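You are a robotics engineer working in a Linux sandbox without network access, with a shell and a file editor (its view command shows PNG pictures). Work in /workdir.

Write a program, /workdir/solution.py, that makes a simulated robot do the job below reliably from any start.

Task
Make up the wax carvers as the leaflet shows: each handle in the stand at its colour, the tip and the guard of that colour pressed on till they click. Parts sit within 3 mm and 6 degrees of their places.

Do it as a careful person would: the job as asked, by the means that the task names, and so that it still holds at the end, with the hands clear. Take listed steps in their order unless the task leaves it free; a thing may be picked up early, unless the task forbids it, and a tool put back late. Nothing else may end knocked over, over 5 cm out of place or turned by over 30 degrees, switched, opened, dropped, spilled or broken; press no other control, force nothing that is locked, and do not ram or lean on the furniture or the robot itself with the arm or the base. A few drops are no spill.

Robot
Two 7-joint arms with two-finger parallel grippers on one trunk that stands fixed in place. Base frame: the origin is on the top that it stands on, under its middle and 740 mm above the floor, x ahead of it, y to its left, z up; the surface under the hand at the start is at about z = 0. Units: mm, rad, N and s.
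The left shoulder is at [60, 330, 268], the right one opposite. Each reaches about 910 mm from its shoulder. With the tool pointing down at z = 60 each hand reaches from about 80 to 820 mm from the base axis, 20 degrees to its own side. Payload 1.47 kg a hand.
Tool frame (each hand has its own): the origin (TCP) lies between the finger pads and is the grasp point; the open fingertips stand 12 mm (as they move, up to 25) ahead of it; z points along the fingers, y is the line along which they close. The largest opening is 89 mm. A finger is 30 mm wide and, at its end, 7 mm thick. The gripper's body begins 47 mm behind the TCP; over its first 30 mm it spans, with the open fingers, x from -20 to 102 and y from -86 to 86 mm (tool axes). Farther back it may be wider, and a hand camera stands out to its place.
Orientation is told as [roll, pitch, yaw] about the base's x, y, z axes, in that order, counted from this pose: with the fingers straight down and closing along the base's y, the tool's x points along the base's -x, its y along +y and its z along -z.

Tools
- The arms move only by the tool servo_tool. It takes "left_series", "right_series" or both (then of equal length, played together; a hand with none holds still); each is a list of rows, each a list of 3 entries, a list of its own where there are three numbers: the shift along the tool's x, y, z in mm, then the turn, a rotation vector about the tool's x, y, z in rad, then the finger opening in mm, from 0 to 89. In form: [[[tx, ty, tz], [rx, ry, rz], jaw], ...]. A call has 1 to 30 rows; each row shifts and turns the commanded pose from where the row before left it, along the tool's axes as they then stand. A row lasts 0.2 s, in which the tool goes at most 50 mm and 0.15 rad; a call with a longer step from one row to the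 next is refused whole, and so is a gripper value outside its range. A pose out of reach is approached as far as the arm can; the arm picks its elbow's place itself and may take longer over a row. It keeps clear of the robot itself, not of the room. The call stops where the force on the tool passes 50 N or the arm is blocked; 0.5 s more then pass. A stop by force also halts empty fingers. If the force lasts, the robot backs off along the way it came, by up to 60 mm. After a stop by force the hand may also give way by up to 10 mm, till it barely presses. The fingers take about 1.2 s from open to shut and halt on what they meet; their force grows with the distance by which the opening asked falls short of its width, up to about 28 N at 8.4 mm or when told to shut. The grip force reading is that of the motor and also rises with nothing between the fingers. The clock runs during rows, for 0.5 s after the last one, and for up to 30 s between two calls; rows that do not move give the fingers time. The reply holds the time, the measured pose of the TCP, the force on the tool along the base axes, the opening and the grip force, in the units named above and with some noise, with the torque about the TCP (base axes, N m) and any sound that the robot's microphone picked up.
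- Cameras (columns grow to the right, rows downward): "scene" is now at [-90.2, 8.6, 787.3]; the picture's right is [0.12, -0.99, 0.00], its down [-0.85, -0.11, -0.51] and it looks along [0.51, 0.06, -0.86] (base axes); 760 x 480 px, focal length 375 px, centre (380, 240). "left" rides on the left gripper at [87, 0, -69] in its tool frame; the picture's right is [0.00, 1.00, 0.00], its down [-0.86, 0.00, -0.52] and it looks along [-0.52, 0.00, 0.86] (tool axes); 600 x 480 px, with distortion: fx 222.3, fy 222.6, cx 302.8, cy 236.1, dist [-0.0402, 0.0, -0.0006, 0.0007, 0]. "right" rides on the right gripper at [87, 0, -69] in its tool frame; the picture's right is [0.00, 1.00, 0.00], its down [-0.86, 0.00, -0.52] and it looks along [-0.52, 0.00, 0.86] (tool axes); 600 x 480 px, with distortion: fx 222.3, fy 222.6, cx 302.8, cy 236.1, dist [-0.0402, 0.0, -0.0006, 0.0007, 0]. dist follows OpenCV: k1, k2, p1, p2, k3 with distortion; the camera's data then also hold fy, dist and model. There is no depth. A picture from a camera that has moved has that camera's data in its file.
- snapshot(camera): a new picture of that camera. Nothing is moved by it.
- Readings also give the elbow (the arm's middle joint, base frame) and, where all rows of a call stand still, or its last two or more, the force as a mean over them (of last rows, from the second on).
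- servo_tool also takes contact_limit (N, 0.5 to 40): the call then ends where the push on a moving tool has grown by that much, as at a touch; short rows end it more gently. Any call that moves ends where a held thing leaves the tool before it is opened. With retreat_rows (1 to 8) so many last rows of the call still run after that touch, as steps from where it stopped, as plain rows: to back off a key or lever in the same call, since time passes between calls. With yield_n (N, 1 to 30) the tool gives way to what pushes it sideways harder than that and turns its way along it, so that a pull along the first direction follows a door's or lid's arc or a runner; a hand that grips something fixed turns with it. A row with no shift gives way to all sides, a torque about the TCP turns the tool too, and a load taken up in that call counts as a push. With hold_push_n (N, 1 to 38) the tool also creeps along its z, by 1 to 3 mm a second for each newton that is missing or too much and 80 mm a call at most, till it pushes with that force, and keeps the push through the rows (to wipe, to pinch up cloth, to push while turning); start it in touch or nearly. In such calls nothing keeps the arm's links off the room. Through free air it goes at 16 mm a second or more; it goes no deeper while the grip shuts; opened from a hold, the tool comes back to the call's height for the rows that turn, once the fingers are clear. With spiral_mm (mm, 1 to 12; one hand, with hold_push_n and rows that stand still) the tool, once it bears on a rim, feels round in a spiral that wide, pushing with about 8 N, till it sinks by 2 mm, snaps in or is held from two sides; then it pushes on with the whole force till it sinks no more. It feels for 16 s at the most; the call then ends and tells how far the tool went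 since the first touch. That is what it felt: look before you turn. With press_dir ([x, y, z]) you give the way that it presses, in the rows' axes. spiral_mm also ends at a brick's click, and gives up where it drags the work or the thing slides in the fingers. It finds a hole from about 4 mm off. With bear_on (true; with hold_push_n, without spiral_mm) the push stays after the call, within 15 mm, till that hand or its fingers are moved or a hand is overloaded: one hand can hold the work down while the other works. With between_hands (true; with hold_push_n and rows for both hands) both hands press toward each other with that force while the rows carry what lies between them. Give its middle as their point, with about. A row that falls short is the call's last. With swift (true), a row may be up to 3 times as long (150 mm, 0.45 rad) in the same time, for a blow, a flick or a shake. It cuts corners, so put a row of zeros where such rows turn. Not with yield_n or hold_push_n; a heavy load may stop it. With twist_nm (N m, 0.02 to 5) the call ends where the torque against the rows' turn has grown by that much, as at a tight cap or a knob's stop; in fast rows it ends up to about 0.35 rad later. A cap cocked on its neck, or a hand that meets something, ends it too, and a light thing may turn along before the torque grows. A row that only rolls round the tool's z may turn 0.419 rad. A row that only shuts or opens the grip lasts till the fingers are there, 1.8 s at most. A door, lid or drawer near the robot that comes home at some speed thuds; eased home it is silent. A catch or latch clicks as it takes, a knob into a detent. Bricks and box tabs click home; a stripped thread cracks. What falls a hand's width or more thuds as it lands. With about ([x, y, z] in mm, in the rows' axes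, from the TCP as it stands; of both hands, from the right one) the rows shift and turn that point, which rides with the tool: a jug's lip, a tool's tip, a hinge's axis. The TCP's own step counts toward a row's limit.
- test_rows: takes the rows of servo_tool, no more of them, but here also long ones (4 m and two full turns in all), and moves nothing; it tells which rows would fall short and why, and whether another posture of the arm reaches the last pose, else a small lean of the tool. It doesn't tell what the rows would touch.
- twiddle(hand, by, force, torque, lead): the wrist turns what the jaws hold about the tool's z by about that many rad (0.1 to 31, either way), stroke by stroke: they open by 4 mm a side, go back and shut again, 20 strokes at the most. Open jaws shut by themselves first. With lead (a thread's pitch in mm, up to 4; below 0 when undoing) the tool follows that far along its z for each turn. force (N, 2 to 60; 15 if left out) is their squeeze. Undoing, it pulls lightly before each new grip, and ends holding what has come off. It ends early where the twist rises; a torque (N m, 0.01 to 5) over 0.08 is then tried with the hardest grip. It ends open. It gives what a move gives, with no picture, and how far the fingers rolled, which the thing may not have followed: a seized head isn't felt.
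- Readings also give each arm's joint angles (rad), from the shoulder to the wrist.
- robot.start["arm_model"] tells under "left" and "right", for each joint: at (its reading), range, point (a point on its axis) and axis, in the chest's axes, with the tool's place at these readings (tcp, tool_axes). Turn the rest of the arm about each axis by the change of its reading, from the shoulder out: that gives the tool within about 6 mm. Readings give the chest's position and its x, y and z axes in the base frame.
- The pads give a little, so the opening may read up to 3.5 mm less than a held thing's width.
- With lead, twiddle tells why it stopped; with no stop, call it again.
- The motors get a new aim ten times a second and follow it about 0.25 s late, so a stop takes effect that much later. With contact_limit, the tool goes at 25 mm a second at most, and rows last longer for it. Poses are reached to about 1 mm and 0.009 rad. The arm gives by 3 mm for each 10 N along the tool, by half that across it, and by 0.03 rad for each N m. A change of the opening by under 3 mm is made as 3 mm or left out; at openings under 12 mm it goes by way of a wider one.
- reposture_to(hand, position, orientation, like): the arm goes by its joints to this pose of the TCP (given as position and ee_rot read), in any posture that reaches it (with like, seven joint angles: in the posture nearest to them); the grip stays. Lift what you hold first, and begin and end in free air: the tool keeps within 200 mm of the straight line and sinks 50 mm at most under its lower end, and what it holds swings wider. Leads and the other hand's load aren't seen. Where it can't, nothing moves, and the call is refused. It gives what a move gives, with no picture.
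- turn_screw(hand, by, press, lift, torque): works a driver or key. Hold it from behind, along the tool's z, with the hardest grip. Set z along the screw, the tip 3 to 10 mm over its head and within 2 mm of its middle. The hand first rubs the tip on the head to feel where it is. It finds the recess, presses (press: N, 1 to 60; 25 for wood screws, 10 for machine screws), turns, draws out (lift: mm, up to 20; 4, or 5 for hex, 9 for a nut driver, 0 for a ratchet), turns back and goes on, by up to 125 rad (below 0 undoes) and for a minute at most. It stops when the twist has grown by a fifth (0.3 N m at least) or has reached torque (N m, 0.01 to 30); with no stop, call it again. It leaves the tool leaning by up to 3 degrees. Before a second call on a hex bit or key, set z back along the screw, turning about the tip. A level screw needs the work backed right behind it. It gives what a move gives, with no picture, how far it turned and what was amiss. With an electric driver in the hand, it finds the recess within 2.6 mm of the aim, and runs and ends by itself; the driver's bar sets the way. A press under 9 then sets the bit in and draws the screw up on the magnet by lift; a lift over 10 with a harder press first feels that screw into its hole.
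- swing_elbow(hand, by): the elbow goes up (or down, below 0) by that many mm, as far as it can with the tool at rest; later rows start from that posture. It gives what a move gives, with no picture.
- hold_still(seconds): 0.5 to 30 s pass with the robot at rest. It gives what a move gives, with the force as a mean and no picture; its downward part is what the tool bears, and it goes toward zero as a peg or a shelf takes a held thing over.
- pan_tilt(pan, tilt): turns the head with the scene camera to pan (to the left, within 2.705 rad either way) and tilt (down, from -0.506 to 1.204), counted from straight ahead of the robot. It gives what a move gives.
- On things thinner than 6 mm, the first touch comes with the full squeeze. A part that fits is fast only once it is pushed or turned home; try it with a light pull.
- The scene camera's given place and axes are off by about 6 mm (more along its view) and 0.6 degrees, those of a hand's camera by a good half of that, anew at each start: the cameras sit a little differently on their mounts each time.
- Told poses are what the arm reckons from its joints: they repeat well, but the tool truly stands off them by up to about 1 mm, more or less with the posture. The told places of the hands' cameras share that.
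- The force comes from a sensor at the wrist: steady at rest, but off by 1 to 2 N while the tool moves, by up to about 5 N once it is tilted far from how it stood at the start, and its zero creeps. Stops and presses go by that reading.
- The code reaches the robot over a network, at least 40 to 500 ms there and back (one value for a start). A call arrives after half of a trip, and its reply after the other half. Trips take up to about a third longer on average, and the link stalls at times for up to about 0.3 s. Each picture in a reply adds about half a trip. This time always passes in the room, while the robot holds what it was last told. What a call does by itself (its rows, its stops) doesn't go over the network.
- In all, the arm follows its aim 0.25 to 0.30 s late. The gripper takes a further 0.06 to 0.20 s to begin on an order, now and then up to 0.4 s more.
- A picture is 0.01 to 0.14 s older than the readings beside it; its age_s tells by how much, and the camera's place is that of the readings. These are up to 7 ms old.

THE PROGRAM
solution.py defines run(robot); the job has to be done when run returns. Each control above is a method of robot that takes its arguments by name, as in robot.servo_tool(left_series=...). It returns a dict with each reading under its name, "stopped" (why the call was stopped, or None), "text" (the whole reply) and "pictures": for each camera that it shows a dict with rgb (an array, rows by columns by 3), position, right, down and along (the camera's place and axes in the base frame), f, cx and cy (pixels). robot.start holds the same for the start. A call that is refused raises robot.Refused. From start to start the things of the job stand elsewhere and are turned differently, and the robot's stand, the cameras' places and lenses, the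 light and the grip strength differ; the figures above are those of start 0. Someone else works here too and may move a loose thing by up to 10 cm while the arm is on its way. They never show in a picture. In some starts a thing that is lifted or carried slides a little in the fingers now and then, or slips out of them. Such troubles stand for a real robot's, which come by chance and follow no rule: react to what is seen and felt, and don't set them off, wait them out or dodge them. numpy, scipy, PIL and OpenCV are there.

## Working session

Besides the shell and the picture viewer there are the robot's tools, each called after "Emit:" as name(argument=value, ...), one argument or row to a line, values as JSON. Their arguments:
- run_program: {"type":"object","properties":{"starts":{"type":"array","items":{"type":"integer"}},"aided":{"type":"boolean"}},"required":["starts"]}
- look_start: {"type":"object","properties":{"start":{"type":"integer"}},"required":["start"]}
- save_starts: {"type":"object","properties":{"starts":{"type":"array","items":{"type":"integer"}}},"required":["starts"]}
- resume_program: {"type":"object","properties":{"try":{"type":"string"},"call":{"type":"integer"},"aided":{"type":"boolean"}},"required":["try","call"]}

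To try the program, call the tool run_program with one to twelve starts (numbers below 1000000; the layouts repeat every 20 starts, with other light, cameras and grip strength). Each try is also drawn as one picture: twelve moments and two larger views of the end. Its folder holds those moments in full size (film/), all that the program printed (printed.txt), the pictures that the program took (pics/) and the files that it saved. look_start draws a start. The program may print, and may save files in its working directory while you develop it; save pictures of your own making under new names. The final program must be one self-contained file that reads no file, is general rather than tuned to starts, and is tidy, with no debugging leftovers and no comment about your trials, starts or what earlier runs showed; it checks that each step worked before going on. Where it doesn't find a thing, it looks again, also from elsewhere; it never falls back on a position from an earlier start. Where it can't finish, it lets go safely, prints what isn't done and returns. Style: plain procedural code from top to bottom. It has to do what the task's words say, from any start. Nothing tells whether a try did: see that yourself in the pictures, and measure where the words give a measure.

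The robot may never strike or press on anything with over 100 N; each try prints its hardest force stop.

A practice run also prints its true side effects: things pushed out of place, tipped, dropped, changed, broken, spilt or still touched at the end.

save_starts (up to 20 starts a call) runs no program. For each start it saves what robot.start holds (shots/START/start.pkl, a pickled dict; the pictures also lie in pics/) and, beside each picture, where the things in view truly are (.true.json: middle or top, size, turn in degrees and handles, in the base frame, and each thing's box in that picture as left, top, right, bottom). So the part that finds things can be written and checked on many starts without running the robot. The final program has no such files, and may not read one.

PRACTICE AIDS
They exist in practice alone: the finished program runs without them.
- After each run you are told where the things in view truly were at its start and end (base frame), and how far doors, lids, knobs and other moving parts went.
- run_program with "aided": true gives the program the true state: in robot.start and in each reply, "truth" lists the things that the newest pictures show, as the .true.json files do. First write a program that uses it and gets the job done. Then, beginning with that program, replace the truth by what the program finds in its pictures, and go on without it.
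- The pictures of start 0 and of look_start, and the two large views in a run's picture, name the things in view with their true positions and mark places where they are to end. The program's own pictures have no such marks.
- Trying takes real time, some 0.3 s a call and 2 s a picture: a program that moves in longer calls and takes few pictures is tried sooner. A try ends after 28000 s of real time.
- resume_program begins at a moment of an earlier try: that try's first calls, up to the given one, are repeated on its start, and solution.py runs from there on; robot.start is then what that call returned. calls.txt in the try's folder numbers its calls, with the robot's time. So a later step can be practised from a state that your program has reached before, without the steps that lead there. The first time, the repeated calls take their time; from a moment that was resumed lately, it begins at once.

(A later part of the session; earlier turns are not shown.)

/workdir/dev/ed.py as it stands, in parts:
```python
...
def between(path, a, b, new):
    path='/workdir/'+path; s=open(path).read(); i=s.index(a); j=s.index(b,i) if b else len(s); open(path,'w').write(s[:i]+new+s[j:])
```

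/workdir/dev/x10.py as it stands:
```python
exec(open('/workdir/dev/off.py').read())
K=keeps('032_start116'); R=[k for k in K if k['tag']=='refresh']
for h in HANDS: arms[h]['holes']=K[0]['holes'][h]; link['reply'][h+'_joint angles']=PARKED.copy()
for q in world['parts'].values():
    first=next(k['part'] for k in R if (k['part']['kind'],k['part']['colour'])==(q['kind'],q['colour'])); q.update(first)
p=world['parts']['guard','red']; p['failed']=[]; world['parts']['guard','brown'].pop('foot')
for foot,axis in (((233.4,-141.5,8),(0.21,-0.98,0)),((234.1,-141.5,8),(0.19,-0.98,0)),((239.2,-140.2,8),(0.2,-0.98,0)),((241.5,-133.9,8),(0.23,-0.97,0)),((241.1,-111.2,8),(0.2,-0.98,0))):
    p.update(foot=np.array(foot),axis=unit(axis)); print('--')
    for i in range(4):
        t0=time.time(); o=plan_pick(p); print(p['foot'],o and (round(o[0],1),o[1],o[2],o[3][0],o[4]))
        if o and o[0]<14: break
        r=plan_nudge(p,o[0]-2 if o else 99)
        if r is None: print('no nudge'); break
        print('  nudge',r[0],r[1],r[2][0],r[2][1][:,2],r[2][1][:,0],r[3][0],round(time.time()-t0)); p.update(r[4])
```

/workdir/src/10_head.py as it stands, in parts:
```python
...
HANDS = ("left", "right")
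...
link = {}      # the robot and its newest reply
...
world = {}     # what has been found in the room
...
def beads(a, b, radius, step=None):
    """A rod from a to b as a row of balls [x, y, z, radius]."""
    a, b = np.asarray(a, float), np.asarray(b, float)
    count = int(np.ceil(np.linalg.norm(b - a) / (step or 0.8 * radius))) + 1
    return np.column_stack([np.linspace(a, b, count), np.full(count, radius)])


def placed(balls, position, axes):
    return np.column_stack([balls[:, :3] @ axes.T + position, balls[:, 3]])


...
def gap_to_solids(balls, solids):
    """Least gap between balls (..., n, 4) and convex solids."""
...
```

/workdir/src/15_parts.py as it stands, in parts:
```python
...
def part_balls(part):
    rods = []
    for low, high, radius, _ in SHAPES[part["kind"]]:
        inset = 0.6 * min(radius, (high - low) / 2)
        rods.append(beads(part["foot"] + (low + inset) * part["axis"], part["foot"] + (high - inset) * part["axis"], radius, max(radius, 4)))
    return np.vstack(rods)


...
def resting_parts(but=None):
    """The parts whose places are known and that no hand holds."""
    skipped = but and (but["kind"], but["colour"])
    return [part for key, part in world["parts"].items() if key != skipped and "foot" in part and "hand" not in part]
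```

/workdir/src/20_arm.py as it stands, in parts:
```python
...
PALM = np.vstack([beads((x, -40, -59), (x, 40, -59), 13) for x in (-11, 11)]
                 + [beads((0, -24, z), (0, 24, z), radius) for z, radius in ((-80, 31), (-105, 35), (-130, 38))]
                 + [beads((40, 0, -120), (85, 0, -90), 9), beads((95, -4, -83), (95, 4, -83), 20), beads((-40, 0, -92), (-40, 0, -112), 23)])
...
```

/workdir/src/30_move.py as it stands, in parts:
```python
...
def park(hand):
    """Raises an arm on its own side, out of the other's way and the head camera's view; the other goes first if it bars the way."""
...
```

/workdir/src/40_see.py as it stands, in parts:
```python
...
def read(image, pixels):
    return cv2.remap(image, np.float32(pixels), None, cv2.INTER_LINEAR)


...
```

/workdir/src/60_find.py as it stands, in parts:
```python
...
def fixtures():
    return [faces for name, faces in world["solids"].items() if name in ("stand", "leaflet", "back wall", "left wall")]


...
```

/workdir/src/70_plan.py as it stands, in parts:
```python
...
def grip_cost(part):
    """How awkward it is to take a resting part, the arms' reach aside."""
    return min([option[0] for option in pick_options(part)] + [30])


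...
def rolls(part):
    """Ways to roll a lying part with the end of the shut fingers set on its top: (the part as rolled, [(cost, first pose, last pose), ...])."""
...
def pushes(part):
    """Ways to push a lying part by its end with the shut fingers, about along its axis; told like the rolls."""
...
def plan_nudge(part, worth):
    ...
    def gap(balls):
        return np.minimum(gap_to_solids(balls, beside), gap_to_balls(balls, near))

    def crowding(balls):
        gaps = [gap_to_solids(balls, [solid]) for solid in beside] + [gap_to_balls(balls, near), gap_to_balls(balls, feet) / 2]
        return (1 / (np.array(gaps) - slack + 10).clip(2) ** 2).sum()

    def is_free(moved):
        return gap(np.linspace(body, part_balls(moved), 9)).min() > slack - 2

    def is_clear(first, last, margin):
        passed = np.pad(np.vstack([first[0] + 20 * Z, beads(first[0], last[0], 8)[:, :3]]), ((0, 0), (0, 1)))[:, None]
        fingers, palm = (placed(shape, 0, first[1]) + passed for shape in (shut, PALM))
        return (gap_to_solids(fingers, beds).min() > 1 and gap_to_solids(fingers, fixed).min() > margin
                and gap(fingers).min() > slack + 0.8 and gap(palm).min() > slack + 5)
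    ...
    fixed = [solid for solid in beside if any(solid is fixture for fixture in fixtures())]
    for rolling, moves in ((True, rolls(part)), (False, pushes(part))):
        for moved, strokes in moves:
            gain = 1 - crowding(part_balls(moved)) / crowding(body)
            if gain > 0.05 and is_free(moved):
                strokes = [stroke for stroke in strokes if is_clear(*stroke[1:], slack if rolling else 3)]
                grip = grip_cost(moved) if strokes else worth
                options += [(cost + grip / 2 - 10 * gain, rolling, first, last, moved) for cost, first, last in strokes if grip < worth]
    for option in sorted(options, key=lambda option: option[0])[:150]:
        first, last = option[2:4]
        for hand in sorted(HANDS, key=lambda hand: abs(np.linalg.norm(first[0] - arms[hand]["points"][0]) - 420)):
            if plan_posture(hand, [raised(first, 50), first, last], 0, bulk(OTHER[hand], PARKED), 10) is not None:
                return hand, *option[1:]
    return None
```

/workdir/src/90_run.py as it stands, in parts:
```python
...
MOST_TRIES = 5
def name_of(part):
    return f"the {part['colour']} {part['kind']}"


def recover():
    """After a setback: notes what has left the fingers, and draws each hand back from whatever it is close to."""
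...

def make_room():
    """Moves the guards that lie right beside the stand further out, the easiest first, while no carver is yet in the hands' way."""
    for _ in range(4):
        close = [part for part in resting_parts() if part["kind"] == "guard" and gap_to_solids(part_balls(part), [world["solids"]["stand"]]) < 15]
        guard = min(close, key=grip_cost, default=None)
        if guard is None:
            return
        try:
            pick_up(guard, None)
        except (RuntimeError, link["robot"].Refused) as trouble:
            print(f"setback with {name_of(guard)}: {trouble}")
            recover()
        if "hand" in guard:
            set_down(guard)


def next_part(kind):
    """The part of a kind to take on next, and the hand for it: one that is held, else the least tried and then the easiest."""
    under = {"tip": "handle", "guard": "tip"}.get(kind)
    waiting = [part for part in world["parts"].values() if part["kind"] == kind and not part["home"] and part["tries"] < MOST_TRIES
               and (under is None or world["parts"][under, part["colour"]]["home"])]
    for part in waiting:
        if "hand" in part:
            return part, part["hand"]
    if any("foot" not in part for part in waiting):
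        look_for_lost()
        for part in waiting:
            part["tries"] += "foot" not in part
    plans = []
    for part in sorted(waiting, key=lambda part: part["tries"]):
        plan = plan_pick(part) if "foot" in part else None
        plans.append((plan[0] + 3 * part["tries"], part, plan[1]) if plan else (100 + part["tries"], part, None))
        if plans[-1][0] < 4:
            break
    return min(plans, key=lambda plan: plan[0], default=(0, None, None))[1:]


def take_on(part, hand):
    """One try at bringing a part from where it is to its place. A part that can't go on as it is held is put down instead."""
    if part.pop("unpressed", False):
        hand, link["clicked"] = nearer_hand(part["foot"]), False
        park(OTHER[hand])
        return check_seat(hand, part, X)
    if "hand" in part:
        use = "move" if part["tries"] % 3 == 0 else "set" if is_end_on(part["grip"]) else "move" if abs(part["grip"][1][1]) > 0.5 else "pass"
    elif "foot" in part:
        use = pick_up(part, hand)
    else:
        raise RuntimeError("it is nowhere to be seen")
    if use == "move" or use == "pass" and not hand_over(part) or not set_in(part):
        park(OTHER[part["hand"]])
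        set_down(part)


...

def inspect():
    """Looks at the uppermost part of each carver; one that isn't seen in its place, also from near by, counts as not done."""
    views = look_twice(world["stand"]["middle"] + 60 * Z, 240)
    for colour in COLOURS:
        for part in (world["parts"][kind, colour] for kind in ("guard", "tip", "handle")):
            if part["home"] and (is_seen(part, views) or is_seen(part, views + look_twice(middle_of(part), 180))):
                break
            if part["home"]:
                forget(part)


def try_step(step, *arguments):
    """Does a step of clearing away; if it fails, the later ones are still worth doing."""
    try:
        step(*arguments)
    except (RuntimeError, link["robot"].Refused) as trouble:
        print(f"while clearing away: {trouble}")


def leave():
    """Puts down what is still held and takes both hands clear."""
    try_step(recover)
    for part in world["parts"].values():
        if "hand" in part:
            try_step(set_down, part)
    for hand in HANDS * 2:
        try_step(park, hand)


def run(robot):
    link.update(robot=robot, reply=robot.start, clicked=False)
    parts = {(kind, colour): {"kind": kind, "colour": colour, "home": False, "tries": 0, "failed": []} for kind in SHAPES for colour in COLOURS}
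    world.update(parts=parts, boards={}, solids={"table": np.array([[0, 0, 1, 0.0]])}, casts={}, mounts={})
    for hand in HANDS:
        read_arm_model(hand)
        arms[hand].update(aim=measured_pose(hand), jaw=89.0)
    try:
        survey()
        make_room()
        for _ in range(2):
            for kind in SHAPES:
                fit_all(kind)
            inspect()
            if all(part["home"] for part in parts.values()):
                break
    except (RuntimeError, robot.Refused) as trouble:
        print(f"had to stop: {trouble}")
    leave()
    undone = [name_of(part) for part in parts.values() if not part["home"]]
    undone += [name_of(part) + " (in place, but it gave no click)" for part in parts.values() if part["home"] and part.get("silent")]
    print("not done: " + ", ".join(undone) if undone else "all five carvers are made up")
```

```bash
cd /workdir && python3 - <<'EOF'
exec(open('/workdir/dev/ed.py').read())
between('src/70_plan.py','    def is_clear(first, last, margin):','    for option in sorted(options, key=lambda option: option[0])[:150]:','''    def risk(first, last, margin):
        passed = np.pad(np.vstack([first[0] + 20 * Z, beads(first[0], last[0], 8)[:, :3]]), ((0, 0), (0, 1)))[:, None]
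        fingers, palm = (placed(shape, 0, first[1]) + passed for shape in (shut, PALM))
        if gap_to_solids(fingers, beds).min() < 1 or gap(fingers).min() < slack + 0.8 or gap(palm).min() < slack + 5:
            return np.inf
        return 3 * max(margin - gap_to_solids(fingers, fixed).min(), 0)
    slack, options = min(gap(body), 0), []
    fixed = [solid for solid in beside if any(solid is fixture for fixture in fixtures())]
    for rolling, moves in ((True, rolls(part)), (False, pushes(part))):
        for moved, strokes in moves:
            gain = 1 - crowding(part_balls(moved)) / crowding(body)
            if gain > 0.05 and is_free(moved):
                strokes = [(cost + risk(first, last, 0 if rolling else 4), first, last) for cost, first, last in strokes]
                strokes = [stroke for stroke in strokes if stroke[0] < np.inf]
                grip = grip_cost(moved) if strokes else worth
                options += [(cost + grip / 2 - 10 * gain, rolling, first, last, moved) for cost, first, last in strokes if grip < worth]
''')
between('src/90_run.py','def make_room():','def next_part(','''def manage(step, part, *arguments):
    """Does one step with a part. After a setback the hands are drawn clear, so that the job can go on."""
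    try:
        step(part, *arguments)
    except (RuntimeError, link["robot"].Refused) as trouble:
        print(f"setback with {name_of(part)}: {trouble}")
        recover()


def put_away(part):
    for _ in range(3):
        if "hand" in part:
            manage(set_down, part)


def make_room():
    """Moves the guards that lie right beside the stand further out, the easiest first, while no carver is yet in the hands' way."""
    for _ in range(4):
        close = [part for part in resting_parts() if part["kind"] == "guard" and gap_to_solids(part_balls(part), [world["solids"]["stand"]]) < 15]
        if close:
            guard = min(close, key=grip_cost)
            manage(pick_up, guard, None)
            put_away(guard)


''')
between('src/90_run.py','''        try:
            take_on(part, hand)''','def inspect(','''        manage(take_on, part, hand)
        if part["tries"] >= MOST_TRIES:
            put_away(part)


''')
between('src/90_run.py','def try_step(','def run(','''def leave():
    """Puts down what is still held and takes both hands clear."""
    recover()
    for part in world["parts"].values():
        put_away(part)
    for hand in HANDS * 2:
        try:
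            park(hand)
        except RuntimeError as trouble:
            print(f"while clearing away: {trouble}")


''')
EOF
python3 dev/lint.py; python3 dev/x10.py; cat > dev/short.py <<'EOF'

def fit_all(kind): pass
def inspect(): pass
EOF
dev/build.sh dev/short.py
```

```text
unused globals ['run']
long lines []
blank runs []
--
[ 233.4 -141.5    8. ] None
  nudge right False [ 244.1  -222.48   27.2 ] [-0.24  0.05 -0.97] [0.19 0.98 0.  ] [ 263.63 -120.33   27.2 ] 6
[252.18 -43.28   8.  ] (np.float64(12.7), 'right', 'move', array([35.35,  0.  , 36.41]), 26)
--
[ 234.1 -141.5    8. ] None
  nudge right False [ 243.21 -222.67   27.2 ] [-0.24  0.05 -0.97] [ 0.21  0.98 -0.  ] [ 264.74 -120.92   27.2 ] 4
[254.8  -43.67   8.  ] (np.float64(12.1), 'right', 'move', array([35.35,  0.  , 36.41]), 26)
--
[ 239.2 -140.2    8. ] None
  nudge right False [ 244.73 -216.87   28.77] [-0.31 -0.33 -0.89] [-0.94  0.24  0.24] [ 265.26 -114.92   28.77] 3
[258.94 -42.17   8.  ] (np.float64(3.7), 'right', 'pass', array([ 5.28,  0.  , 25.46]), 22)
--
[ 241.5 -133.9    8. ] None
no nudge
--
[ 241.1 -111.2    8. ] None
  nudge right False [ 251.01 -192.28   27.2 ] [-0.24  0.05 -0.97] [0.2  0.98 0.  ] [271.54 -90.32  27.2 ] 4
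[260.84 -13.17   8.  ] (np.float64(3.0), 'right', 'pass', array([12. ,  0. , 18.5]), 26)
2058 solution.py
```

Emit:
run_program(
  starts=[16,36,56,76,96,116],
  aided=true,
)

```text
start 16: the program ran to its end; ended at 233 s after 121 calls; force stops 0; side effects: none; picture: runs/033_start16/film.png
truly, at the start (base frame, mm): needle carver handle middle [282.0, 191.0, 23.0], turned -57.0 degrees; spoon carver handle middle [223.0, 282.0, 23.0], turned -57.0 degrees; ball carver handle middle [302.0, 161.0, 23.0], turned -57.0 degrees; hook carver handle middle [243.0, 253.0, 23.0], turned -57.0 degrees; loop carver handle middle [263.0, 222.0, 23.0], turned -57.0 degrees; needle tip middle [194.0, -362.0, 36.0], turned -87.0 degrees; tip guard middle [266.0, -86.0, 8.0], turned 96.0 degrees; spoon tip middle [198.0, -442.0, 36.0], turned -87.0 degrees; tip guard middle [361.0, -383.0, 8.0], turned 84.0 degrees; ball tip middle [190.0, -282.0, 34.0], turned -87.0 degrees; tip guard middle [240.0, -172.0, 8.0], turned -168.0 degrees; hook tip middle [196.0, -402.0, 36.0], turned -87.0 degrees; tip guard middle [265.0, -279.0, 44.0], turned -103.0 degrees; loop tip middle [192.0, -322.0, 36.0], turned -87.0 degrees; tip guard middle [350.0, -141.0, 8.0], turned 8.0 degrees; carver set leaflet middle [493.0, -50.0, 133.0], turned -93.0 degrees
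truly, at the end (base frame, mm): needle carver handle middle [282.0, 191.0, 23.0], turned -57.0 degrees; spoon carver handle middle [223.0, 282.0, 23.0], turned -57.0 degrees; ball carver handle middle [302.0, 161.0, 23.0], turned -57.0 degrees; hook carver handle middle [243.0, 253.0, 23.0], turned -57.0 degrees; loop carver handle middle [263.0, 222.0, 23.0], turned -57.0 degrees; tip guard middle [311.0, 2.0, 8.0], turned 143.0 degrees; tip guard middle [361.0, -383.0, 8.0], turned 84.0 degrees; ball tip middle [190.0, -282.0, 34.0], turned -87.0 degrees; tip guard middle [401.0, 270.0, 8.0], turned -100.0 degrees; tip guard middle [265.0, -279.0, 44.0], turned -104.0 degrees; tip guard middle [350.0, -141.0, 8.0], turned 8.0 degrees
setback with the red guard: the fingers didn't get hold of it
not done: the red handle, the brown handle, the yellow handle, the blue handle, the purple handle, the red tip, the brown tip, the yellow tip, the blue tip, the purple tip, the red guard, the brown guard, the yellow guard, the blue guard, the purple guard

start 36: the program ran to its end; ended at 209 s after 106 calls; force stops 0; side effects: none; picture: runs/033_start36/film.png
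truly, at the start (base frame, mm): needle carver handle middle [282.0, 191.0, 23.0], turned -57.0 degrees; spoon carver handle middle [223.0, 282.0, 23.0], turned -57.0 degrees; ball carver handle middle [302.0, 161.0, 23.0], turned -57.0 degrees; hook carver handle middle [243.0, 253.0, 23.0], turned -57.0 degrees; loop carver handle middle [263.0, 222.0, 23.0], turned -57.0 degrees; needle tip middle [194.0, -362.0, 36.0], turned -87.0 degrees; tip guard middle [266.0, -86.0, 8.0], turned 96.0 degrees; spoon tip middle [198.0, -442.0, 36.0], turned -87.0 degrees; tip guard middle [361.0, -383.0, 8.0], turned 84.0 degrees; ball tip middle [190.0, -282.0, 34.0], turned -87.0 degrees; tip guard middle [240.0, -172.0, 8.0], turned -168.0 degrees; hook tip middle [196.0, -402.0, 36.0], turned -87.0 degrees; tip guard middle [265.0, -279.0, 44.0], turned -103.0 degrees; loop tip middle [192.0, -322.0, 36.0], turned -87.0 degrees; tip guard middle [350.0, -141.0, 8.0], turned 8.0 degrees; carver set leaflet middle [493.0, -50.0, 133.0], turned -93.0 degrees
truly, at the end (base frame, mm): needle carver handle middle [282.0, 191.0, 23.0], turned -57.0 degrees; spoon carver handle middle [223.0, 282.0, 23.0], turned -57.0 degrees; ball carver handle middle [302.0, 161.0, 23.0], turned -57.0 degrees; hook carver handle middle [243.0, 253.0, 23.0], turned -57.0 degrees; loop carver handle middle [263.0, 222.0, 23.0], turned -57.0 degrees; tip guard middle [310.0, 0.0, 8.0], turned 143.0 degrees; tip guard middle [361.0, -383.0, 8.0], turned 84.0 degrees; tip guard middle [399.0, 269.0, 8.0], turned -101.0 degrees; tip guard middle [265.0, -279.0, 44.0], turned -103.0 degrees; tip guard middle [350.0, -141.0, 8.0], turned 8.0 degrees
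not done: the red handle, the brown handle, the yellow handle, the blue handle, the purple handle, the red tip, the brown tip, the yellow tip, the blue tip, the purple tip, the red guard, the brown guard, the yellow guard, the blue guard, the purple guard

start 56: the program ran to its end; ended at 289 s after 151 calls; force stops 0; side effects: none; picture: runs/033_start56/film.png
truly, at the start (base frame, mm): needle carver handle middle [282.0, 191.0, 23.0], turned -57.0 degrees; spoon carver handle middle [223.0, 282.0, 23.0], turned -57.0 degrees; ball carver handle middle [302.0, 161.0, 23.0], turned -57.0 degrees; hook carver handle middle [243.0, 253.0, 23.0], turned -57.0 degrees; loop carver handle middle [263.0, 222.0, 23.0], turned -57.0 degrees; needle tip middle [194.0, -362.0, 36.0], turned -87.0 degrees; tip guard middle [266.0, -86.0, 8.0], turned 96.0 degrees; spoon tip middle [198.0, -442.0, 36.0], turned -87.0 degrees; tip guard middle [361.0, -383.0, 8.0], turned 84.0 degrees; ball tip middle [190.0, -282.0, 34.0], turned -87.0 degrees; tip guard middle [240.0, -172.0, 8.0], turned -168.0 degrees; hook tip middle [196.0, -402.0, 36.0], turned -87.0 degrees; tip guard middle [265.0, -279.0, 44.0], turned -103.0 degrees; loop tip middle [192.0, -322.0, 36.0], turned -87.0 degrees; tip guard middle [350.0, -141.0, 8.0], turned 8.0 degrees; carver set leaflet middle [493.0, -50.0, 133.0], turned -93.0 degrees
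truly, at the end (base frame, mm): needle carver handle middle [282.0, 191.0, 23.0], turned -57.0 degrees; spoon carver handle middle [223.0, 282.0, 23.0], turned -57.0 degrees; ball carver handle middle [302.0, 161.0, 23.0], turned -57.0 degrees; hook carver handle middle [243.0, 253.0, 23.0], turned -57.0 degrees; loop carver handle middle [263.0, 222.0, 23.0], turned -57.0 degrees; tip guard middle [309.0, 0.0, 8.0], turned -143.0 degrees; tip guard middle [361.0, -383.0, 8.0], turned 84.0 degrees; ball tip middle [190.0, -282.0, 34.0], turned -87.0 degrees; tip guard middle [460.0, -360.0, 8.0], turned 87.0 degrees; tip guard middle [265.0, -279.0, 44.0], turned -103.0 degrees; tip guard middle [350.0, -141.0, 8.0], turned 8.0 degrees
setback with the brown guard: the fingers didn't get hold of it
setback with the red guard: the fingers didn't get hold of it
not done: the red handle, the brown handle, the yellow handle, the blue handle, the purple handle, the red tip, the brown tip, the yellow tip, the blue tip, the purple tip, the red guard, the brown guard, the yellow guard, the blue guard, the purple guard

start 76: the program ran to its end; ended at 236 s after 108 calls; force stops 0; side effects: none; picture: runs/033_start76/film.png
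truly, at the start (base frame, mm): needle carver handle middle [282.0, 191.0, 23.0], turned -57.0 degrees; spoon carver handle middle [224.0, 282.0, 23.0], turned -57.0 degrees; ball carver handle middle [302.0, 161.0, 23.0], turned -57.0 degrees; hook carver handle middle [243.0, 252.0, 23.0], turned -57.0 degrees; loop carver handle middle [263.0, 222.0, 23.0], turned -57.0 degrees; needle tip middle [194.0, -362.0, 36.0], turned -87.0 degrees; tip guard middle [266.0, -86.0, 8.0], turned 96.0 degrees; spoon tip middle [198.0, -442.0, 36.0], turned -87.0 degrees; tip guard middle [361.0, -383.0, 8.0], turned 84.0 degrees; ball tip middle [190.0, -282.0, 34.0], turned -87.0 degrees; tip guard middle [240.0, -173.0, 8.0], turned -168.0 degrees; hook tip middle [196.0, -402.0, 36.0], turned -87.0 degrees; tip guard middle [265.0, -279.0, 44.0], turned -103.0 degrees; loop tip middle [192.0, -322.0, 36.0], turned -87.0 degrees; tip guard middle [350.0, -141.0, 8.0], turned 8.0 degrees; carver set leaflet middle [493.0, -50.0, 133.0], turned -93.0 degrees
truly, at the end (base frame, mm): needle carver handle middle [282.0, 191.0, 23.0], turned -57.0 degrees; spoon carver handle middle [224.0, 282.0, 23.0], turned -57.0 degrees; ball carver handle middle [302.0, 161.0, 23.0], turned -57.0 degrees; hook carver handle middle [243.0, 252.0, 23.0], turned -57.0 degrees; loop carver handle middle [263.0, 222.0, 23.0], turned -57.0 degrees; tip guard middle [310.0, 2.0, 8.0], turned 143.0 degrees; tip guard middle [361.0, -383.0, 8.0], turned 84.0 degrees; ball tip middle [190.0, -282.0, 34.0], turned -87.0 degrees; tip guard middle [400.0, 270.0, 8.0], turned 152.0 degrees; tip guard middle [265.0, -279.0, 44.0], turned -104.0 degrees; tip guard middle [350.0, -141.0, 8.0],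 turned 8.0 degrees
not done: the red handle, the brown handle, the yellow handle, the blue handle, the purple handle, the red tip, the brown tip, the yellow tip, the blue tip, the purple tip, the red guard, the brown guard, the yellow guard, the blue guard, the purple guard

start 96: the program ran to its end; ended at 204 s after 105 calls; force stops 0; side effects: none; picture: runs/033_start96/film.png
truly, at the start (base frame, mm): needle carver handle middle [282.0, 191.0, 23.0], turned -57.0 degrees; spoon carver handle middle [223.0, 282.0, 23.0], turned -57.0 degrees; ball carver handle middle [302.0, 161.0, 23.0], turned -57.0 degrees; hook carver handle middle [243.0, 253.0, 23.0], turned -57.0 degrees; loop carver handle middle [263.0, 222.0, 23.0], turned -57.0 degrees; needle tip middle [194.0, -362.0, 36.0], turned -87.0 degrees; tip guard middle [266.0, -86.0, 8.0], turned 96.0 degrees; spoon tip middle [198.0, -442.0, 36.0], turned -87.0 degrees; tip guard middle [361.0, -383.0, 8.0], turned 84.0 degrees; ball tip middle [190.0, -282.0, 34.0], turned -87.0 degrees; tip guard middle [240.0, -172.0, 8.0], turned -168.0 degrees; hook tip middle [196.0, -402.0, 36.0], turned -87.0 degrees; tip guard middle [265.0, -279.0, 44.0], turned -103.0 degrees; loop tip middle [192.0, -322.0, 36.0], turned -87.0 degrees; tip guard middle [350.0, -141.0, 8.0], turned 8.0 degrees; carver set leaflet middle [493.0, -50.0, 133.0], turned -93.0 degrees
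truly, at the end (base frame, mm): needle carver handle middle [282.0, 191.0, 23.0], turned -57.0 degrees; spoon carver handle middle [223.0, 282.0, 23.0], turned -57.0 degrees; ball carver handle middle [302.0, 161.0, 23.0], turned -57.0 degrees; hook carver handle middle [243.0, 253.0, 23.0], turned -57.0 degrees; loop carver handle middle [263.0, 222.0, 23.0], turned -57.0 degrees; tip guard middle [310.0, 0.0, 8.0], turned 143.0 degrees; tip guard middle [361.0, -383.0, 8.0], turned 84.0 degrees; ball tip middle [190.0, -282.0, 34.0], turned -87.0 degrees; tip guard middle [401.0, 270.0, 8.0], turned -99.0 degrees; tip guard middle [265.0, -279.0, 44.0], turned -103.0 degrees; tip guard middle [350.0, -141.0, 8.0], turned 8.0 degrees
not done: the red handle, the brown handle, the yellow handle, the blue handle, the purple handle, the red tip, the brown tip, the yellow tip, the blue tip, the purple tip, the red guard, the brown guard, the yellow guard, the blue guard, the purple guard

start 116: the program ran to its end; ended at 196 s after 105 calls; force stops 0; side effects: none; picture: runs/033_start116/film.png
truly, at the start (base frame, mm): needle carver handle middle [282.0, 191.0, 23.0], turned -57.0 degrees; spoon carver handle middle [223.0, 282.0, 23.0], turned -57.0 degrees; ball carver handle middle [302.0, 161.0, 23.0], turned -57.0 degrees; hook carver handle middle [243.0, 253.0, 23.0], turned -57.0 degrees; loop carver handle middle [263.0, 222.0, 23.0], turned -57.0 degrees; needle tip middle [194.0, -362.0, 36.0], turned -87.0 degrees; tip guard middle [266.0, -86.0, 8.0], turned 96.0 degrees; spoon tip middle [198.0, -442.0, 36.0], turned -87.0 degrees; tip guard middle [361.0, -383.0, 8.0], turned 84.0 degrees; ball tip middle [190.0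, -282.0, 34.0], turned -87.0 degrees; tip guard middle [240.0, -172.0, 8.0], turned -168.0 degrees; hook tip middle [196.0, -402.0, 36.0], turned -87.0 degrees; tip guard middle [265.0, -279.0, 44.0], turned -103.0 degrees; loop tip middle [192.0, -322.0, 36.0], turned -87.0 degrees; tip guard middle [350.0, -141.0, 8.0], turned 8.0 degrees; carver set leaflet middle [493.0, -50.0, 133.0], turned -93.0 degrees
truly, at the end (base frame, mm): needle carver handle middle [282.0, 191.0, 23.0], turned -57.0 degrees; spoon carver handle middle [223.0, 282.0, 23.0], turned -57.0 degrees; ball carver handle middle [302.0, 161.0, 23.0], turned -57.0 degrees; hook carver handle middle [243.0, 253.0, 23.0], turned -57.0 degrees; loop carver handle middle [263.0, 222.0, 23.0], turned -57.0 degrees; tip guard middle [349.0, 55.0, 8.0], turned 137.0 degrees; tip guard middle [361.0, -383.0, 8.0], turned 84.0 degrees; ball tip middle [190.0, -282.0, 34.0], turned -87.0 degrees; tip guard middle [311.0, 0.0, 8.0], turned -142.0 degrees; tip guard middle [265.0, -279.0, 44.0], turned -103.0 degrees; tip guard middle [350.0, -141.0, 8.0], turned 8.0 degrees
setback with the brown guard: the right arm was stopped (right hand): the held thing left the tool; the commanded pose is now the measured one
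not done: the red handle, the brown handle, the yellow handle, the blue handle, the purple handle, the red tip, the brown tip, the yellow tip, the blue tip, the purple tip, the red guard, the brown guard, the yellow guard, the blue guard, the purple guard
```

```bash
cd /workdir && for s in 16 36 56 76 96 116; do echo "-- $s"; grep -vE "surveyed|cpu|nudging|!! pick_up|!! repos|!! set_down" runs/033_start$s/log.txt | cut -c1-190; done
```

```text
-- 16
[103]  refresh [234.8 -89.6   8. ] [0.99, 0.1, 0.0] 0.62 err [ 0.1 -0.4  0. ] tilt 90.0/90
[116]  picked right pass foot [-12.    0.   17.9] pitch 90.0 w 15.1
[124]     servo right {'contact_limit': 3} [298.1 -15.2  25.8] F [0.  0.1 0.2] w 15.1 stopped in row 9 (right hand): contact
[126]  set down [290.8 -24.8   7.9]
[130]  refresh [ 234.5 -141.7    8. ] [0.18, -0.98, 0.0] 0.53 err [ 0.3 -0.6  0. ] tilt 90.0/89
[130]  stroke right push [ 243.1 -222.9   27.2] [ 265.3 -121.3   27.2] z [-0.24, 0.05, -0.97] x [0.21, 0.98, -0.0]
[160]  nudged True [255.8 -43.9   8. ]
[163]  refresh [260.7 -80.8  16.3] [-0.85, 0.49, -0.21] 0.38 err [-24.   20.6   1.6] tilt 102.3/90
[187]  refresh [235.2 -63.2   8. ] [0.77, -0.64, 0.0] 0.62 err [ 0.4 -0.3  0. ] tilt 90.0/89
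[206]  picked left move foot [-44.    0.   19.4] pitch 90.0 w 14.8
[226]     servo left {'contact_limit': 3} [412.7 267.7  27.3] F [-0.1  0.3  0.9] w 14.8 stopped in row 8 (left hand): contact
[228]  set down [369.4 275.4   7.9]
-- 36
[101]  refresh [234.5 -89.4   8. ] [0.99, 0.1, 0.0] 0.63 err [-0.2 -0.2  0. ] tilt 90.0/90
[114]  picked right pass foot [-12.    0.   18.4] pitch 90.0 w 15.1
[122]     servo right {'contact_limit': 3} [298.5 -15.   26.3] F [-0.2 -0.1  0.4] w 15.1 stopped in row 9 (right hand): contact
[124]  set down [291.4 -24.6   7.9]
[129]  refresh [ 234.6 -141.4    8. ] [0.19, -0.98, 0.0] 0.59 err [ 0.6 -0.3  0. ] tilt 90.0/89
[129]  stroke right push [ 243.6 -222.6   27.2] [ 265.3 -120.8   27.2] z [-0.24, 0.05, -0.97] x [0.21, 0.98, -0.0]
[158]  nudged True [255.5 -43.6   8. ]
[162]  refresh [236.2 -59.9  18.6] [0.69, -0.7, -0.19] 0.6 err [1.9 2.  4.7] tilt 100.7/89
[183]  picked left move foot [-32.    0.   18.8] pitch 90.0 w 14.8
[199]     servo left {'contact_limit': 3} [401.  270.5  37.1] F [ 0.  -0.1  0.1] w 14.8 stopped in row 5 (left hand): contact
[201]  set down [369.5 276.1  18.3]
-- 56
[105]  refresh [234.7 -88.7   8. ] [0.99, 0.1, 0.0] 0.59 err [0.1 0.6 0. ] tilt 90.0/90
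[128]  refresh [310.3 -23.4   8. ] [1.0, 0.09, 0.0] 0.49 err [-0.4  1.5  0. ] tilt 90.0/89
[149]  picked left pass foot [12.   0.  18.5] pitch -90.0 w 14.8
[158]     servo left {'contact_limit': 3} [322.2 -16.2  25.9] F [-0.2  0.6  0.7] w 14.8 stopped in row 8 (left hand): contact
[161]  set down [329.5 -25.7   7.4]
[171]  refresh [ 234.1 -141.     8. ] [0.2, -0.98, 0.0] 0.55 err [0.4 0.2 0. ] tilt 90.0/89
[171]  stroke right push [ 244.1 -222.    27.2] [ 264.6 -120.1   27.2] z [-0.24, 0.05, -0.97] x [0.2, 0.98, -0.0]
[200]  nudged True [253.8 -42.9   8. ]
[204]  refresh [238.7 -49.4  20. ] [0.69, -0.73, 0.0] 0.37 err [ 7.4  4.7 12. ] tilt 90.0/89
[240]  refresh [234.9 -50.4   8. ] [0.62, -0.78, 0.0] 0.62 err [-0.4  0.9  0. ] tilt 90.0/89
[257]  picked right move foot [35.3  0.  36.8] pitch -70.0 w 14.8
[273]     servo right {'contact_limit': 3} [ 446.1 -359.3   32.1] F [-0.1  0.   0.6] w 14.8 stopped in row 8 (right hand): contact
[275]  set down [ 491.8 -362.7    9.6]
-- 76
[117]  refresh [234.8 -89.2   8. ] [1.0, 0.1, 0.0] 0.6 err [ 0.2 -0.2  0. ] tilt 90.0/90
[133]  picked right pass foot [-12.    0.   19.4] pitch 90.0 w 15.1
[141]     servo right {'contact_limit': 3} [298.2 -14.8  27.5] F [ 0.1 -0.7  0.3] w 15.1 stopped in row 8 (right hand): contact
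[144]  set down [291.  -24.3   8.1]
[150]  refresh [ 234.6 -141.2    8. ] [0.17, -0.99, 0.0] 0.56 err [0.  0.8 0. ] tilt 90.0/89
[150]  stroke left push [ 241.6 -219.8   27. ] [ 265.1 -118.5   27. ] z [0.0, 0.0, -1.0] x [-0.97, 0.23, 0.0]
[186]  nudged True [257.2 -43.8   8. ]
[198]  refresh [280.2 -45.    8. ] [-0.02, -1.0, 0.0] 0.54 err [-0.3 -0.4  0. ] tilt 90.0/90
[214]  picked right pass foot [12.   0.  18.6] pitch -90.0 w 15.1
[224]     servo right {'contact_limit': 3} [410.8 287.4  26. ] F [ 0.5 -0.4  0.6] w 15.1 stopped in row 8 (right hand): contact
[227]  set down [416.7 297.8   7.4]
-- 96
[99]  refresh [234.5 -89.1   8. ] [0.99, 0.1, 0.0] 0.6 err [-0.2  0.1  0. ] tilt 90.0/90
[112]  picked right pass foot [-12.    0.   18.9] pitch 90.0 w 15.3
[120]     servo right {'contact_limit': 3} [297.6 -16.2  26.5] F [-0.2  0.   0.4] w 15.3 stopped in row 9 (right hand): contact
[122]  set down [290.3 -25.8   7.6]
[126]  refresh [ 234.5 -141.4    8. ] [0.2, -0.98, 0.0] 0.5 err [ 0.9 -0.2  0. ] tilt 90.0/89
[126]  stroke right push [ 244.7 -222.4   27.2] [ 264.9 -120.4   27.2] z [-0.24, 0.05, -0.97] x [0.19, 0.98, -0.0]
[155]  nudged True [253.9 -43.3   8. ]
[159]  refresh [232.2 -55.4   8. ] [0.71, -0.7, 0.0] 0.59 err [0.7 0.6 0. ] tilt 90.0/89
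[177]  picked left move foot [-44.    0.   19.5] pitch 90.0 w 15.6
[194]     servo left {'contact_limit': 3} [413.3 267.5  27.6] F [-0.2 -0.2  0.1] w 15.6 stopped in row 9 (left hand): contact
[197]  set down [370.  275.2   8.1]
-- 116
[100]  refresh [234.1 -89.5   8. ] [0.99, 0.1, 0.0] 0.59 err [-0.5 -0.2  0. ] tilt 90.0/90
[114]  picked right pass foot [-12.    0.   18.5] pitch 90.0 w 15.0
[117]     repos right {} [298.2 -15.3  85.9] F [-0.1 -0.1  0.3] w 0.0 stopped (right hand): the held thing left the tool
[124]  refresh [ 233.6 -141.6    8. ] [0.2, -0.98, 0.0] 0.58 err [-0.1 -0.4  0. ] tilt 90.0/89
[124]  stroke right push [ 243.4 -222.7   27.2] [ 264.1 -120.8   27.2] z [-0.24, 0.05, -0.97] x [0.2, 0.98, 0.0]
[154]  nudged True [253.6 -43.6   8. ]
[157]  refresh [231.6 -54.7   8. ] [0.69, -0.72, 0.0] 0.63 err [-0.7  0.5  0. ] tilt 90.0/89
[177]  picked left move foot [-44.    0.   19.4] pitch 90.0 w 14.7
[184]     servo left {'contact_limit': 3} [317.  -10.2  27.1] F [-0.2  0.1  0.5] w 14.7 stopped in row 8 (left hand): contact
[187]  set down [290.6  25.    7.8]
```

```bash
cd /workdir && wc -l src/*.py && cat src/80_look.py src/90_run.py
```

```text
   101 src/10_head.py
    51 src/15_parts.py
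   128 src/20_arm.py
   221 src/30_move.py
   115 src/40_see.py
   119 src/50_room.py
   301 src/60_find.py
   253 src/70_plan.py
   169 src/80_look.py
   365 src/85_work.py
   146 src/90_run.py
  1969 total


# ---------------------------------------------------------------- looking round

def look_twice(place, distance, first=None):
    """Two slanting views of a place from different sides, by the hand named or the nearer one, else by the other."""
    first = first or nearer_hand(place)
    views = []
    for hand in (first, OTHER[first]):
        park(OTHER[hand])
        for swing in (0.8, -0.8):
            view = look_at(hand, place, distance, swing, -0.25, views)
            if view is None:
                break
            views.append(view)
            if len(views) == 2:
                return views
    return views


def look_over(hand, places):
    """Views of the table from high up; the places are given for the left hand and mirrored for the right."""
    park(OTHER[hand])
    views = [look_at(hand, np.array([x, y if hand == "left" else -y, 0.0]), 330, 0, 0.25) for x, y in places]
    return [view for view in views if view]


def lost_parts():
    return [part for kind in ("handle", "guard", "tip") for part in world["parts"].values()
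            if part["kind"] == kind and "foot" not in part and "hand" not in part]


def find_parts(parts, views, middle=(320, 0), reach=(360, 620)):
    """Looks for these parts in the views and notes the ones found."""
    places = colour_spots(views, {part["colour"] for part in parts}, middle, reach)
    for part in parts:
        part.update(search(part, views, places[part["colour"]]) or {})


def forget(part):
    """Notes that a part's place is no longer known."""
    part.update(last=part.pop("foot", part.get("last")), home=False, failed=[])


def look_for_lost():
    """Looks for the parts whose places aren't known: in the stand, round where they last were, then over the whole table."""
    views = []
    for part in lost_parts():
        seated = dict(part, foot=hole_of("left", part) + SEAT[part["kind"]] * Z, axis=Z)
        if "grip" in part and np.linalg.norm((part["last"] - seated["foot"])[:2]) < 25 and is_seen(seated, look_twice(middle_of(seated), 180)):
            part.update(seated, unpressed=True)
        if part.get("last") is not None and "foot" not in part:
            views += look_twice(part["last"] * [1, 1, 0], 280)
            find_boards(views, [kind for kind, board in world["boards"].items() if has_moved(board, views)], part["last"], 280)
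            find_parts(lost_parts(), views, part["last"], 220)
    for places in (((330, 190), (300, 400), (330, 0)), ((150, 140), (480, 330), (460, 120), (200, 520))):
        for hand in HANDS[::-1]:
            if lost_parts():
                views += look_over(hand, places)
                park(hand)
                find_parts(lost_parts(), views + [snap("scene")])


def has_moved(board, views):
    """Whether the views show the bare table where a board was."""
    points = board["foot"] + np.outer(np.linspace(-80, 80, 9), board["axis"])[None] + 6 * Z
    return max([share(view, "table", points).sum() for view in views], default=0) > 2.5


def is_bare(part, views):
    """Whether a view shows the table or wood where a part's paint should be."""
    middle = middle_of(part)[None, None]
    return any(share(view, "table", middle) + share(view, "wood", middle) - share(view, part["colour"], middle) > 0.6 for view in views)


def refresh(part, views):
    """Fits a part and the things round it anew to close views. What has been moved is looked for near by."""
    place = middle_of(part)
    for kind, board in list(world["boards"].items()):
        if has_moved(board, views):
            find_boards(views, [kind], board["foot"], 240)
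        elif gap_to_solids(specks(place), board_solids(board)) < 70:
            fit = refine(board, views, [2 * X, 2 * Y], [0.015 * Z])
            if fit["match"] > match_of(board, views) + 0.02:
                world["boards"][kind] = fit
    gone = []
    for other in resting_parts():
        if not other["home"] and np.linalg.norm(middle_of(other) - place) < 110:
            fit = refit(other, views)
            if other is part and LEAST_MATCH < fit["match"] < GOOD_MATCH:
                afresh = search(part, views, colour_spots(views, [part["colour"]], place, 50)[part["colour"]])
                fit = afresh if afresh and afresh["match"] > fit["match"] + 0.05 else fit
            if is_believed(fit, views):
                other.update(fit)
            elif other is part or is_bare(other, views):
                forget(other)
                gone.append(other)
    if gone:
        find_parts(gone, views, place, 200)


def survey():
    """Finds the room, the cameras' true places, the stand with its colours, the boards and the parts."""
    head = develop("scene", link["robot"].start["pictures"]["scene"])
    for pan, tilt in ((0.0, 1.05), (0.15, 0.95), (-0.15, 1.15), (None, None)):
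        if find_room(head):
            break
        if pan is None:
            raise RuntimeError("the stand isn't in sight")
        command("pan_tilt", pan=pan, tilt=tilt)
        head = snap("scene")
    world["solids"]["things not yet found"] = np.array([[0, 0, 1, 55.0]])
    for hand in HANDS:
        park(hand)
    head, views, of_stand = snap("scene"), [], []
    for hand in HANDS:
        park(OTHER[hand])
        of_stand += calibrate(hand)
        views += look_over(hand, ((330, 190), (300, 390)))
    read_dots(of_stand)
    fit = fit_mount([head], stand_known=True)
    if fit is not None:
        world["mounts"]["scene"] = fit[3:]
        head = remounted(head, fit[3:])
        find_walls(head)
    views += of_stand + [head]
    find_boards(views, BOARDS, (300, 0), (330, 600))
    tell_boards_apart(views)
    for board in sorted(world["boards"].values(), key=lambda board: board["foot"][1]):
        views += look_twice(board["foot"] + 20 * Z, 200)
    del world["solids"]["things not yet found"]
    find_parts(lost_parts(), views)
    look_for_lost()


def watch(hand, places, blind):
    """Brings a hand's camera to see two places from a side that is well off the blind heading. Returns whether it could."""
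    place, other = np.mean(places, axis=0), OTHER[hand]
    hiding = placed(np.vstack([PALM, finger_balls(16)]), *arms[other]["aim"])
    hiding = np.vstack([hiding] + [part_balls(part) for part in resting_parts() if np.linalg.norm((part["foot"] - place)[:2]) > 20])
    working = np.vstack([bulk(other, posture(other)) + [0, 0, rise, 0] for rise in (0, 35, -50)])
    own_side, ways = outward(hand, place) + np.pi, []
    for angle in own_side + np.radians(np.arange(-90, 91, 15)):
        for rise in np.radians([18, 28, 42]):
            sight = -np.cos(rise) * heading(angle) - np.sin(rise) * Z
            ups = (0, Z), (0.2, np.cross(Z, sight)), (0.2, np.cross(sight, Z)), (0.3, -Z)
            for distance in (175, 210, 250):
                cost = 4 * (heading(angle) @ blind) ** 2 + rise + distance / 80 + 0.3 * (angle - own_side) ** 2
                ways += [(cost + extra, sight, distance, up) for extra, up in ups]
    for _, sight, distance, up in sorted(ways, key=lambda way: way[0])[:250]:
        eye, axes = place - distance * sight, frame(up, sight) @ frame(X, CAMERA_AIM).T
        pose = (eye - axes @ CAMERA_AT, axes)
        balls = hand_balls(hand, pose)
        if min(gap_to_balls(beads(eye, end, 2, 4), hiding) for end in places) > 0 and gap_to_balls(balls, hiding) > 25 and thing_gap(balls) > 20:
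            if go_to_posture(hand, plan_posture(hand, [pose], other=working, least=18)):
                return True
    return False


def shows_socket(handle, views):
    return any(find_socket(view, handle["foot"] + 97 * Z, Z) is not None for view in views)


def is_seen(part, views):
    """Whether a part is seen where it should stand in the stand, which hides much of a handle and changes its colour."""
    guess = dict(part, trust=0.5, looks=("paint", "brass"))
    fit = refine(guess, views, [1.5 * X, 1.5 * Y, Z], [0.01 * X, 0.01 * Y], tries=64) if views else guess
    match = max((match_of(dict(fit, trust=0.0), [view]) for view in views), default=0)
    return match > (0.13 if part["kind"] == "handle" else 0.3)


# ---------------------------------------------------------------- the job

MOST_TRIES = 5


def name_of(part):
    return f"the {part['colour']} {part['kind']}"


def recover():
    """After a setback: notes what has left the fingers, and draws each hand back from whatever it is close to."""
    command("hold_still", seconds=1.0)
    for part in world["parts"].values():
        if "hand" in part and not is_held(part):
            note_release(part)
            forget(part)
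    for hand in sorted(HANDS, key=lambda hand: len(arms[hand]["load"])):
        pose, other = arms[hand]["aim"], OTHER[hand]
        balls = hand_balls(hand, pose)
        if not len(arms[hand]["load"]) and arms[hand]["jaw"] < 30:
            set_jaw(hand, max(link["reply"][hand + "_width"] + 6, 22))
        if min(thing_gap(balls), gap_to_balls(balls, hand_balls(other, arms[other]["aim"]))) < 20:
            glide(hand, (raised(pose, 60) if len(arms[hand]["load"]) else drawn_back(pose, 60))[0], contact_limit=15)


def manage(step, part, *arguments):
    """Does one step with a part. After a setback the hands are drawn clear, so that the job can go on."""
    try:
        step(part, *arguments)
    except (RuntimeError, link["robot"].Refused) as trouble:
        print(f"setback with {name_of(part)}: {trouble}")
        recover()


def put_away(part):
    for _ in range(3):
        if "hand" in part:
            manage(set_down, part)


def make_room():
    """Moves the guards that lie right beside the stand further out, the easiest first, while no carver is yet in the hands' way."""
    for _ in range(4):
        close = [part for part in resting_parts() if part["kind"] == "guard" and gap_to_solids(part_balls(part), [world["solids"]["stand"]]) < 15]
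        if close:
            guard = min(close, key=grip_cost)
            manage(pick_up, guard, None)
            put_away(guard)


def next_part(kind):
    """The part of a kind to take on next, and the hand for it: one that is held, else the least tried and then the easiest."""
    under = {"tip": "handle", "guard": "tip"}.get(kind)
    waiting = [part for part in world["parts"].values() if part["kind"] == kind and not part["home"] and part["tries"] < MOST_TRIES
               and (under is None or world["parts"][under, part["colour"]]["home"])]
    for part in waiting:
        if "hand" in part:
            return part, part["hand"]
    if any("foot" not in part for part in waiting):
        look_for_lost()
        for part in waiting:
            part["tries"] += "foot" not in part
    plans = []
    for part in sorted(waiting, key=lambda part: part["tries"]):
        plan = plan_pick(part) if "foot" in part else None
        plans.append((plan[0] + 3 * part["tries"], part, plan[1]) if plan else (100 + part["tries"], part, None))
        if plans[-1][0] < 4:
            break
    return min(plans, key=lambda plan: plan[0], default=(0, None, None))[1:]


def take_on(part, hand):
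    """One try at bringing a part from where it is to its place. A part that can't go on as it is held is put down instead."""
    if part.pop("unpressed", False):
        hand, link["clicked"] = nearer_hand(part["foot"]), False
        park(OTHER[hand])
        return check_seat(hand, part, X)
    if "hand" in part:
        use = "move" if part["tries"] % 3 == 0 else "set" if is_end_on(part["grip"]) else "move" if abs(part["grip"][1][1]) > 0.5 else "pass"
    elif "foot" in part:
        use = pick_up(part, hand)
    else:
        raise RuntimeError("it is nowhere to be seen")
    if use == "move" or use == "pass" and not hand_over(part) or not set_in(part):
        park(OTHER[part["hand"]])
        set_down(part)


def fit_all(kind):
    while True:
        part, hand = next_part(kind)
        if part is None:
            return
        part["tries"] += 1
        manage(take_on, part, hand)
        if part["tries"] >= MOST_TRIES:
            put_away(part)


def inspect():
    """Looks at the uppermost part of each carver; one that isn't seen in its place, also from near by, counts as not done."""
    views = look_twice(world["stand"]["middle"] + 60 * Z, 240)
    for colour in COLOURS:
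        for part in (world["parts"][kind, colour] for kind in ("guard", "tip", "handle")):
            if part["home"] and (is_seen(part, views) or is_seen(part, views + look_twice(middle_of(part), 180))):
                break
            if part["home"]:
                forget(part)


def leave():
    """Puts down what is still held and takes both hands clear."""
    recover()
    for part in world["parts"].values():
        put_away(part)
    for hand in HANDS * 2:
        try:
            park(hand)
        except RuntimeError as trouble:
            print(f"while clearing away: {trouble}")


def run(robot):
    link.update(robot=robot, reply=robot.start, clicked=False)
    parts = {(kind, colour): {"kind": kind, "colour": colour, "home": False, "tries": 0, "failed": []} for kind in SHAPES for colour in COLOURS}
    world.update(parts=parts, boards={}, solids={"table": np.array([[0, 0, 1, 0.0]])}, casts={}, mounts={})
    for hand in HANDS:
        read_arm_model(hand)
        arms[hand].update(aim=measured_pose(hand), jaw=89.0)
    try:
        survey()
        make_room()
        for _ in range(2):
            for kind in SHAPES:
                fit_all(kind)
            inspect()
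            if all(part["home"] for part in parts.values()):
                break
    except (RuntimeError, robot.Refused) as trouble:
        print(f"had to stop: {trouble}")
    leave()
    undone = [name_of(part) for part in parts.values() if not part["home"]]
    undone += [name_of(part) + " (in place, but it gave no click)" for part in parts.values() if part["home"] and part.get("silent")]
    print("not done: " + ", ".join(undone) if undone else "all five carvers are made up")
```

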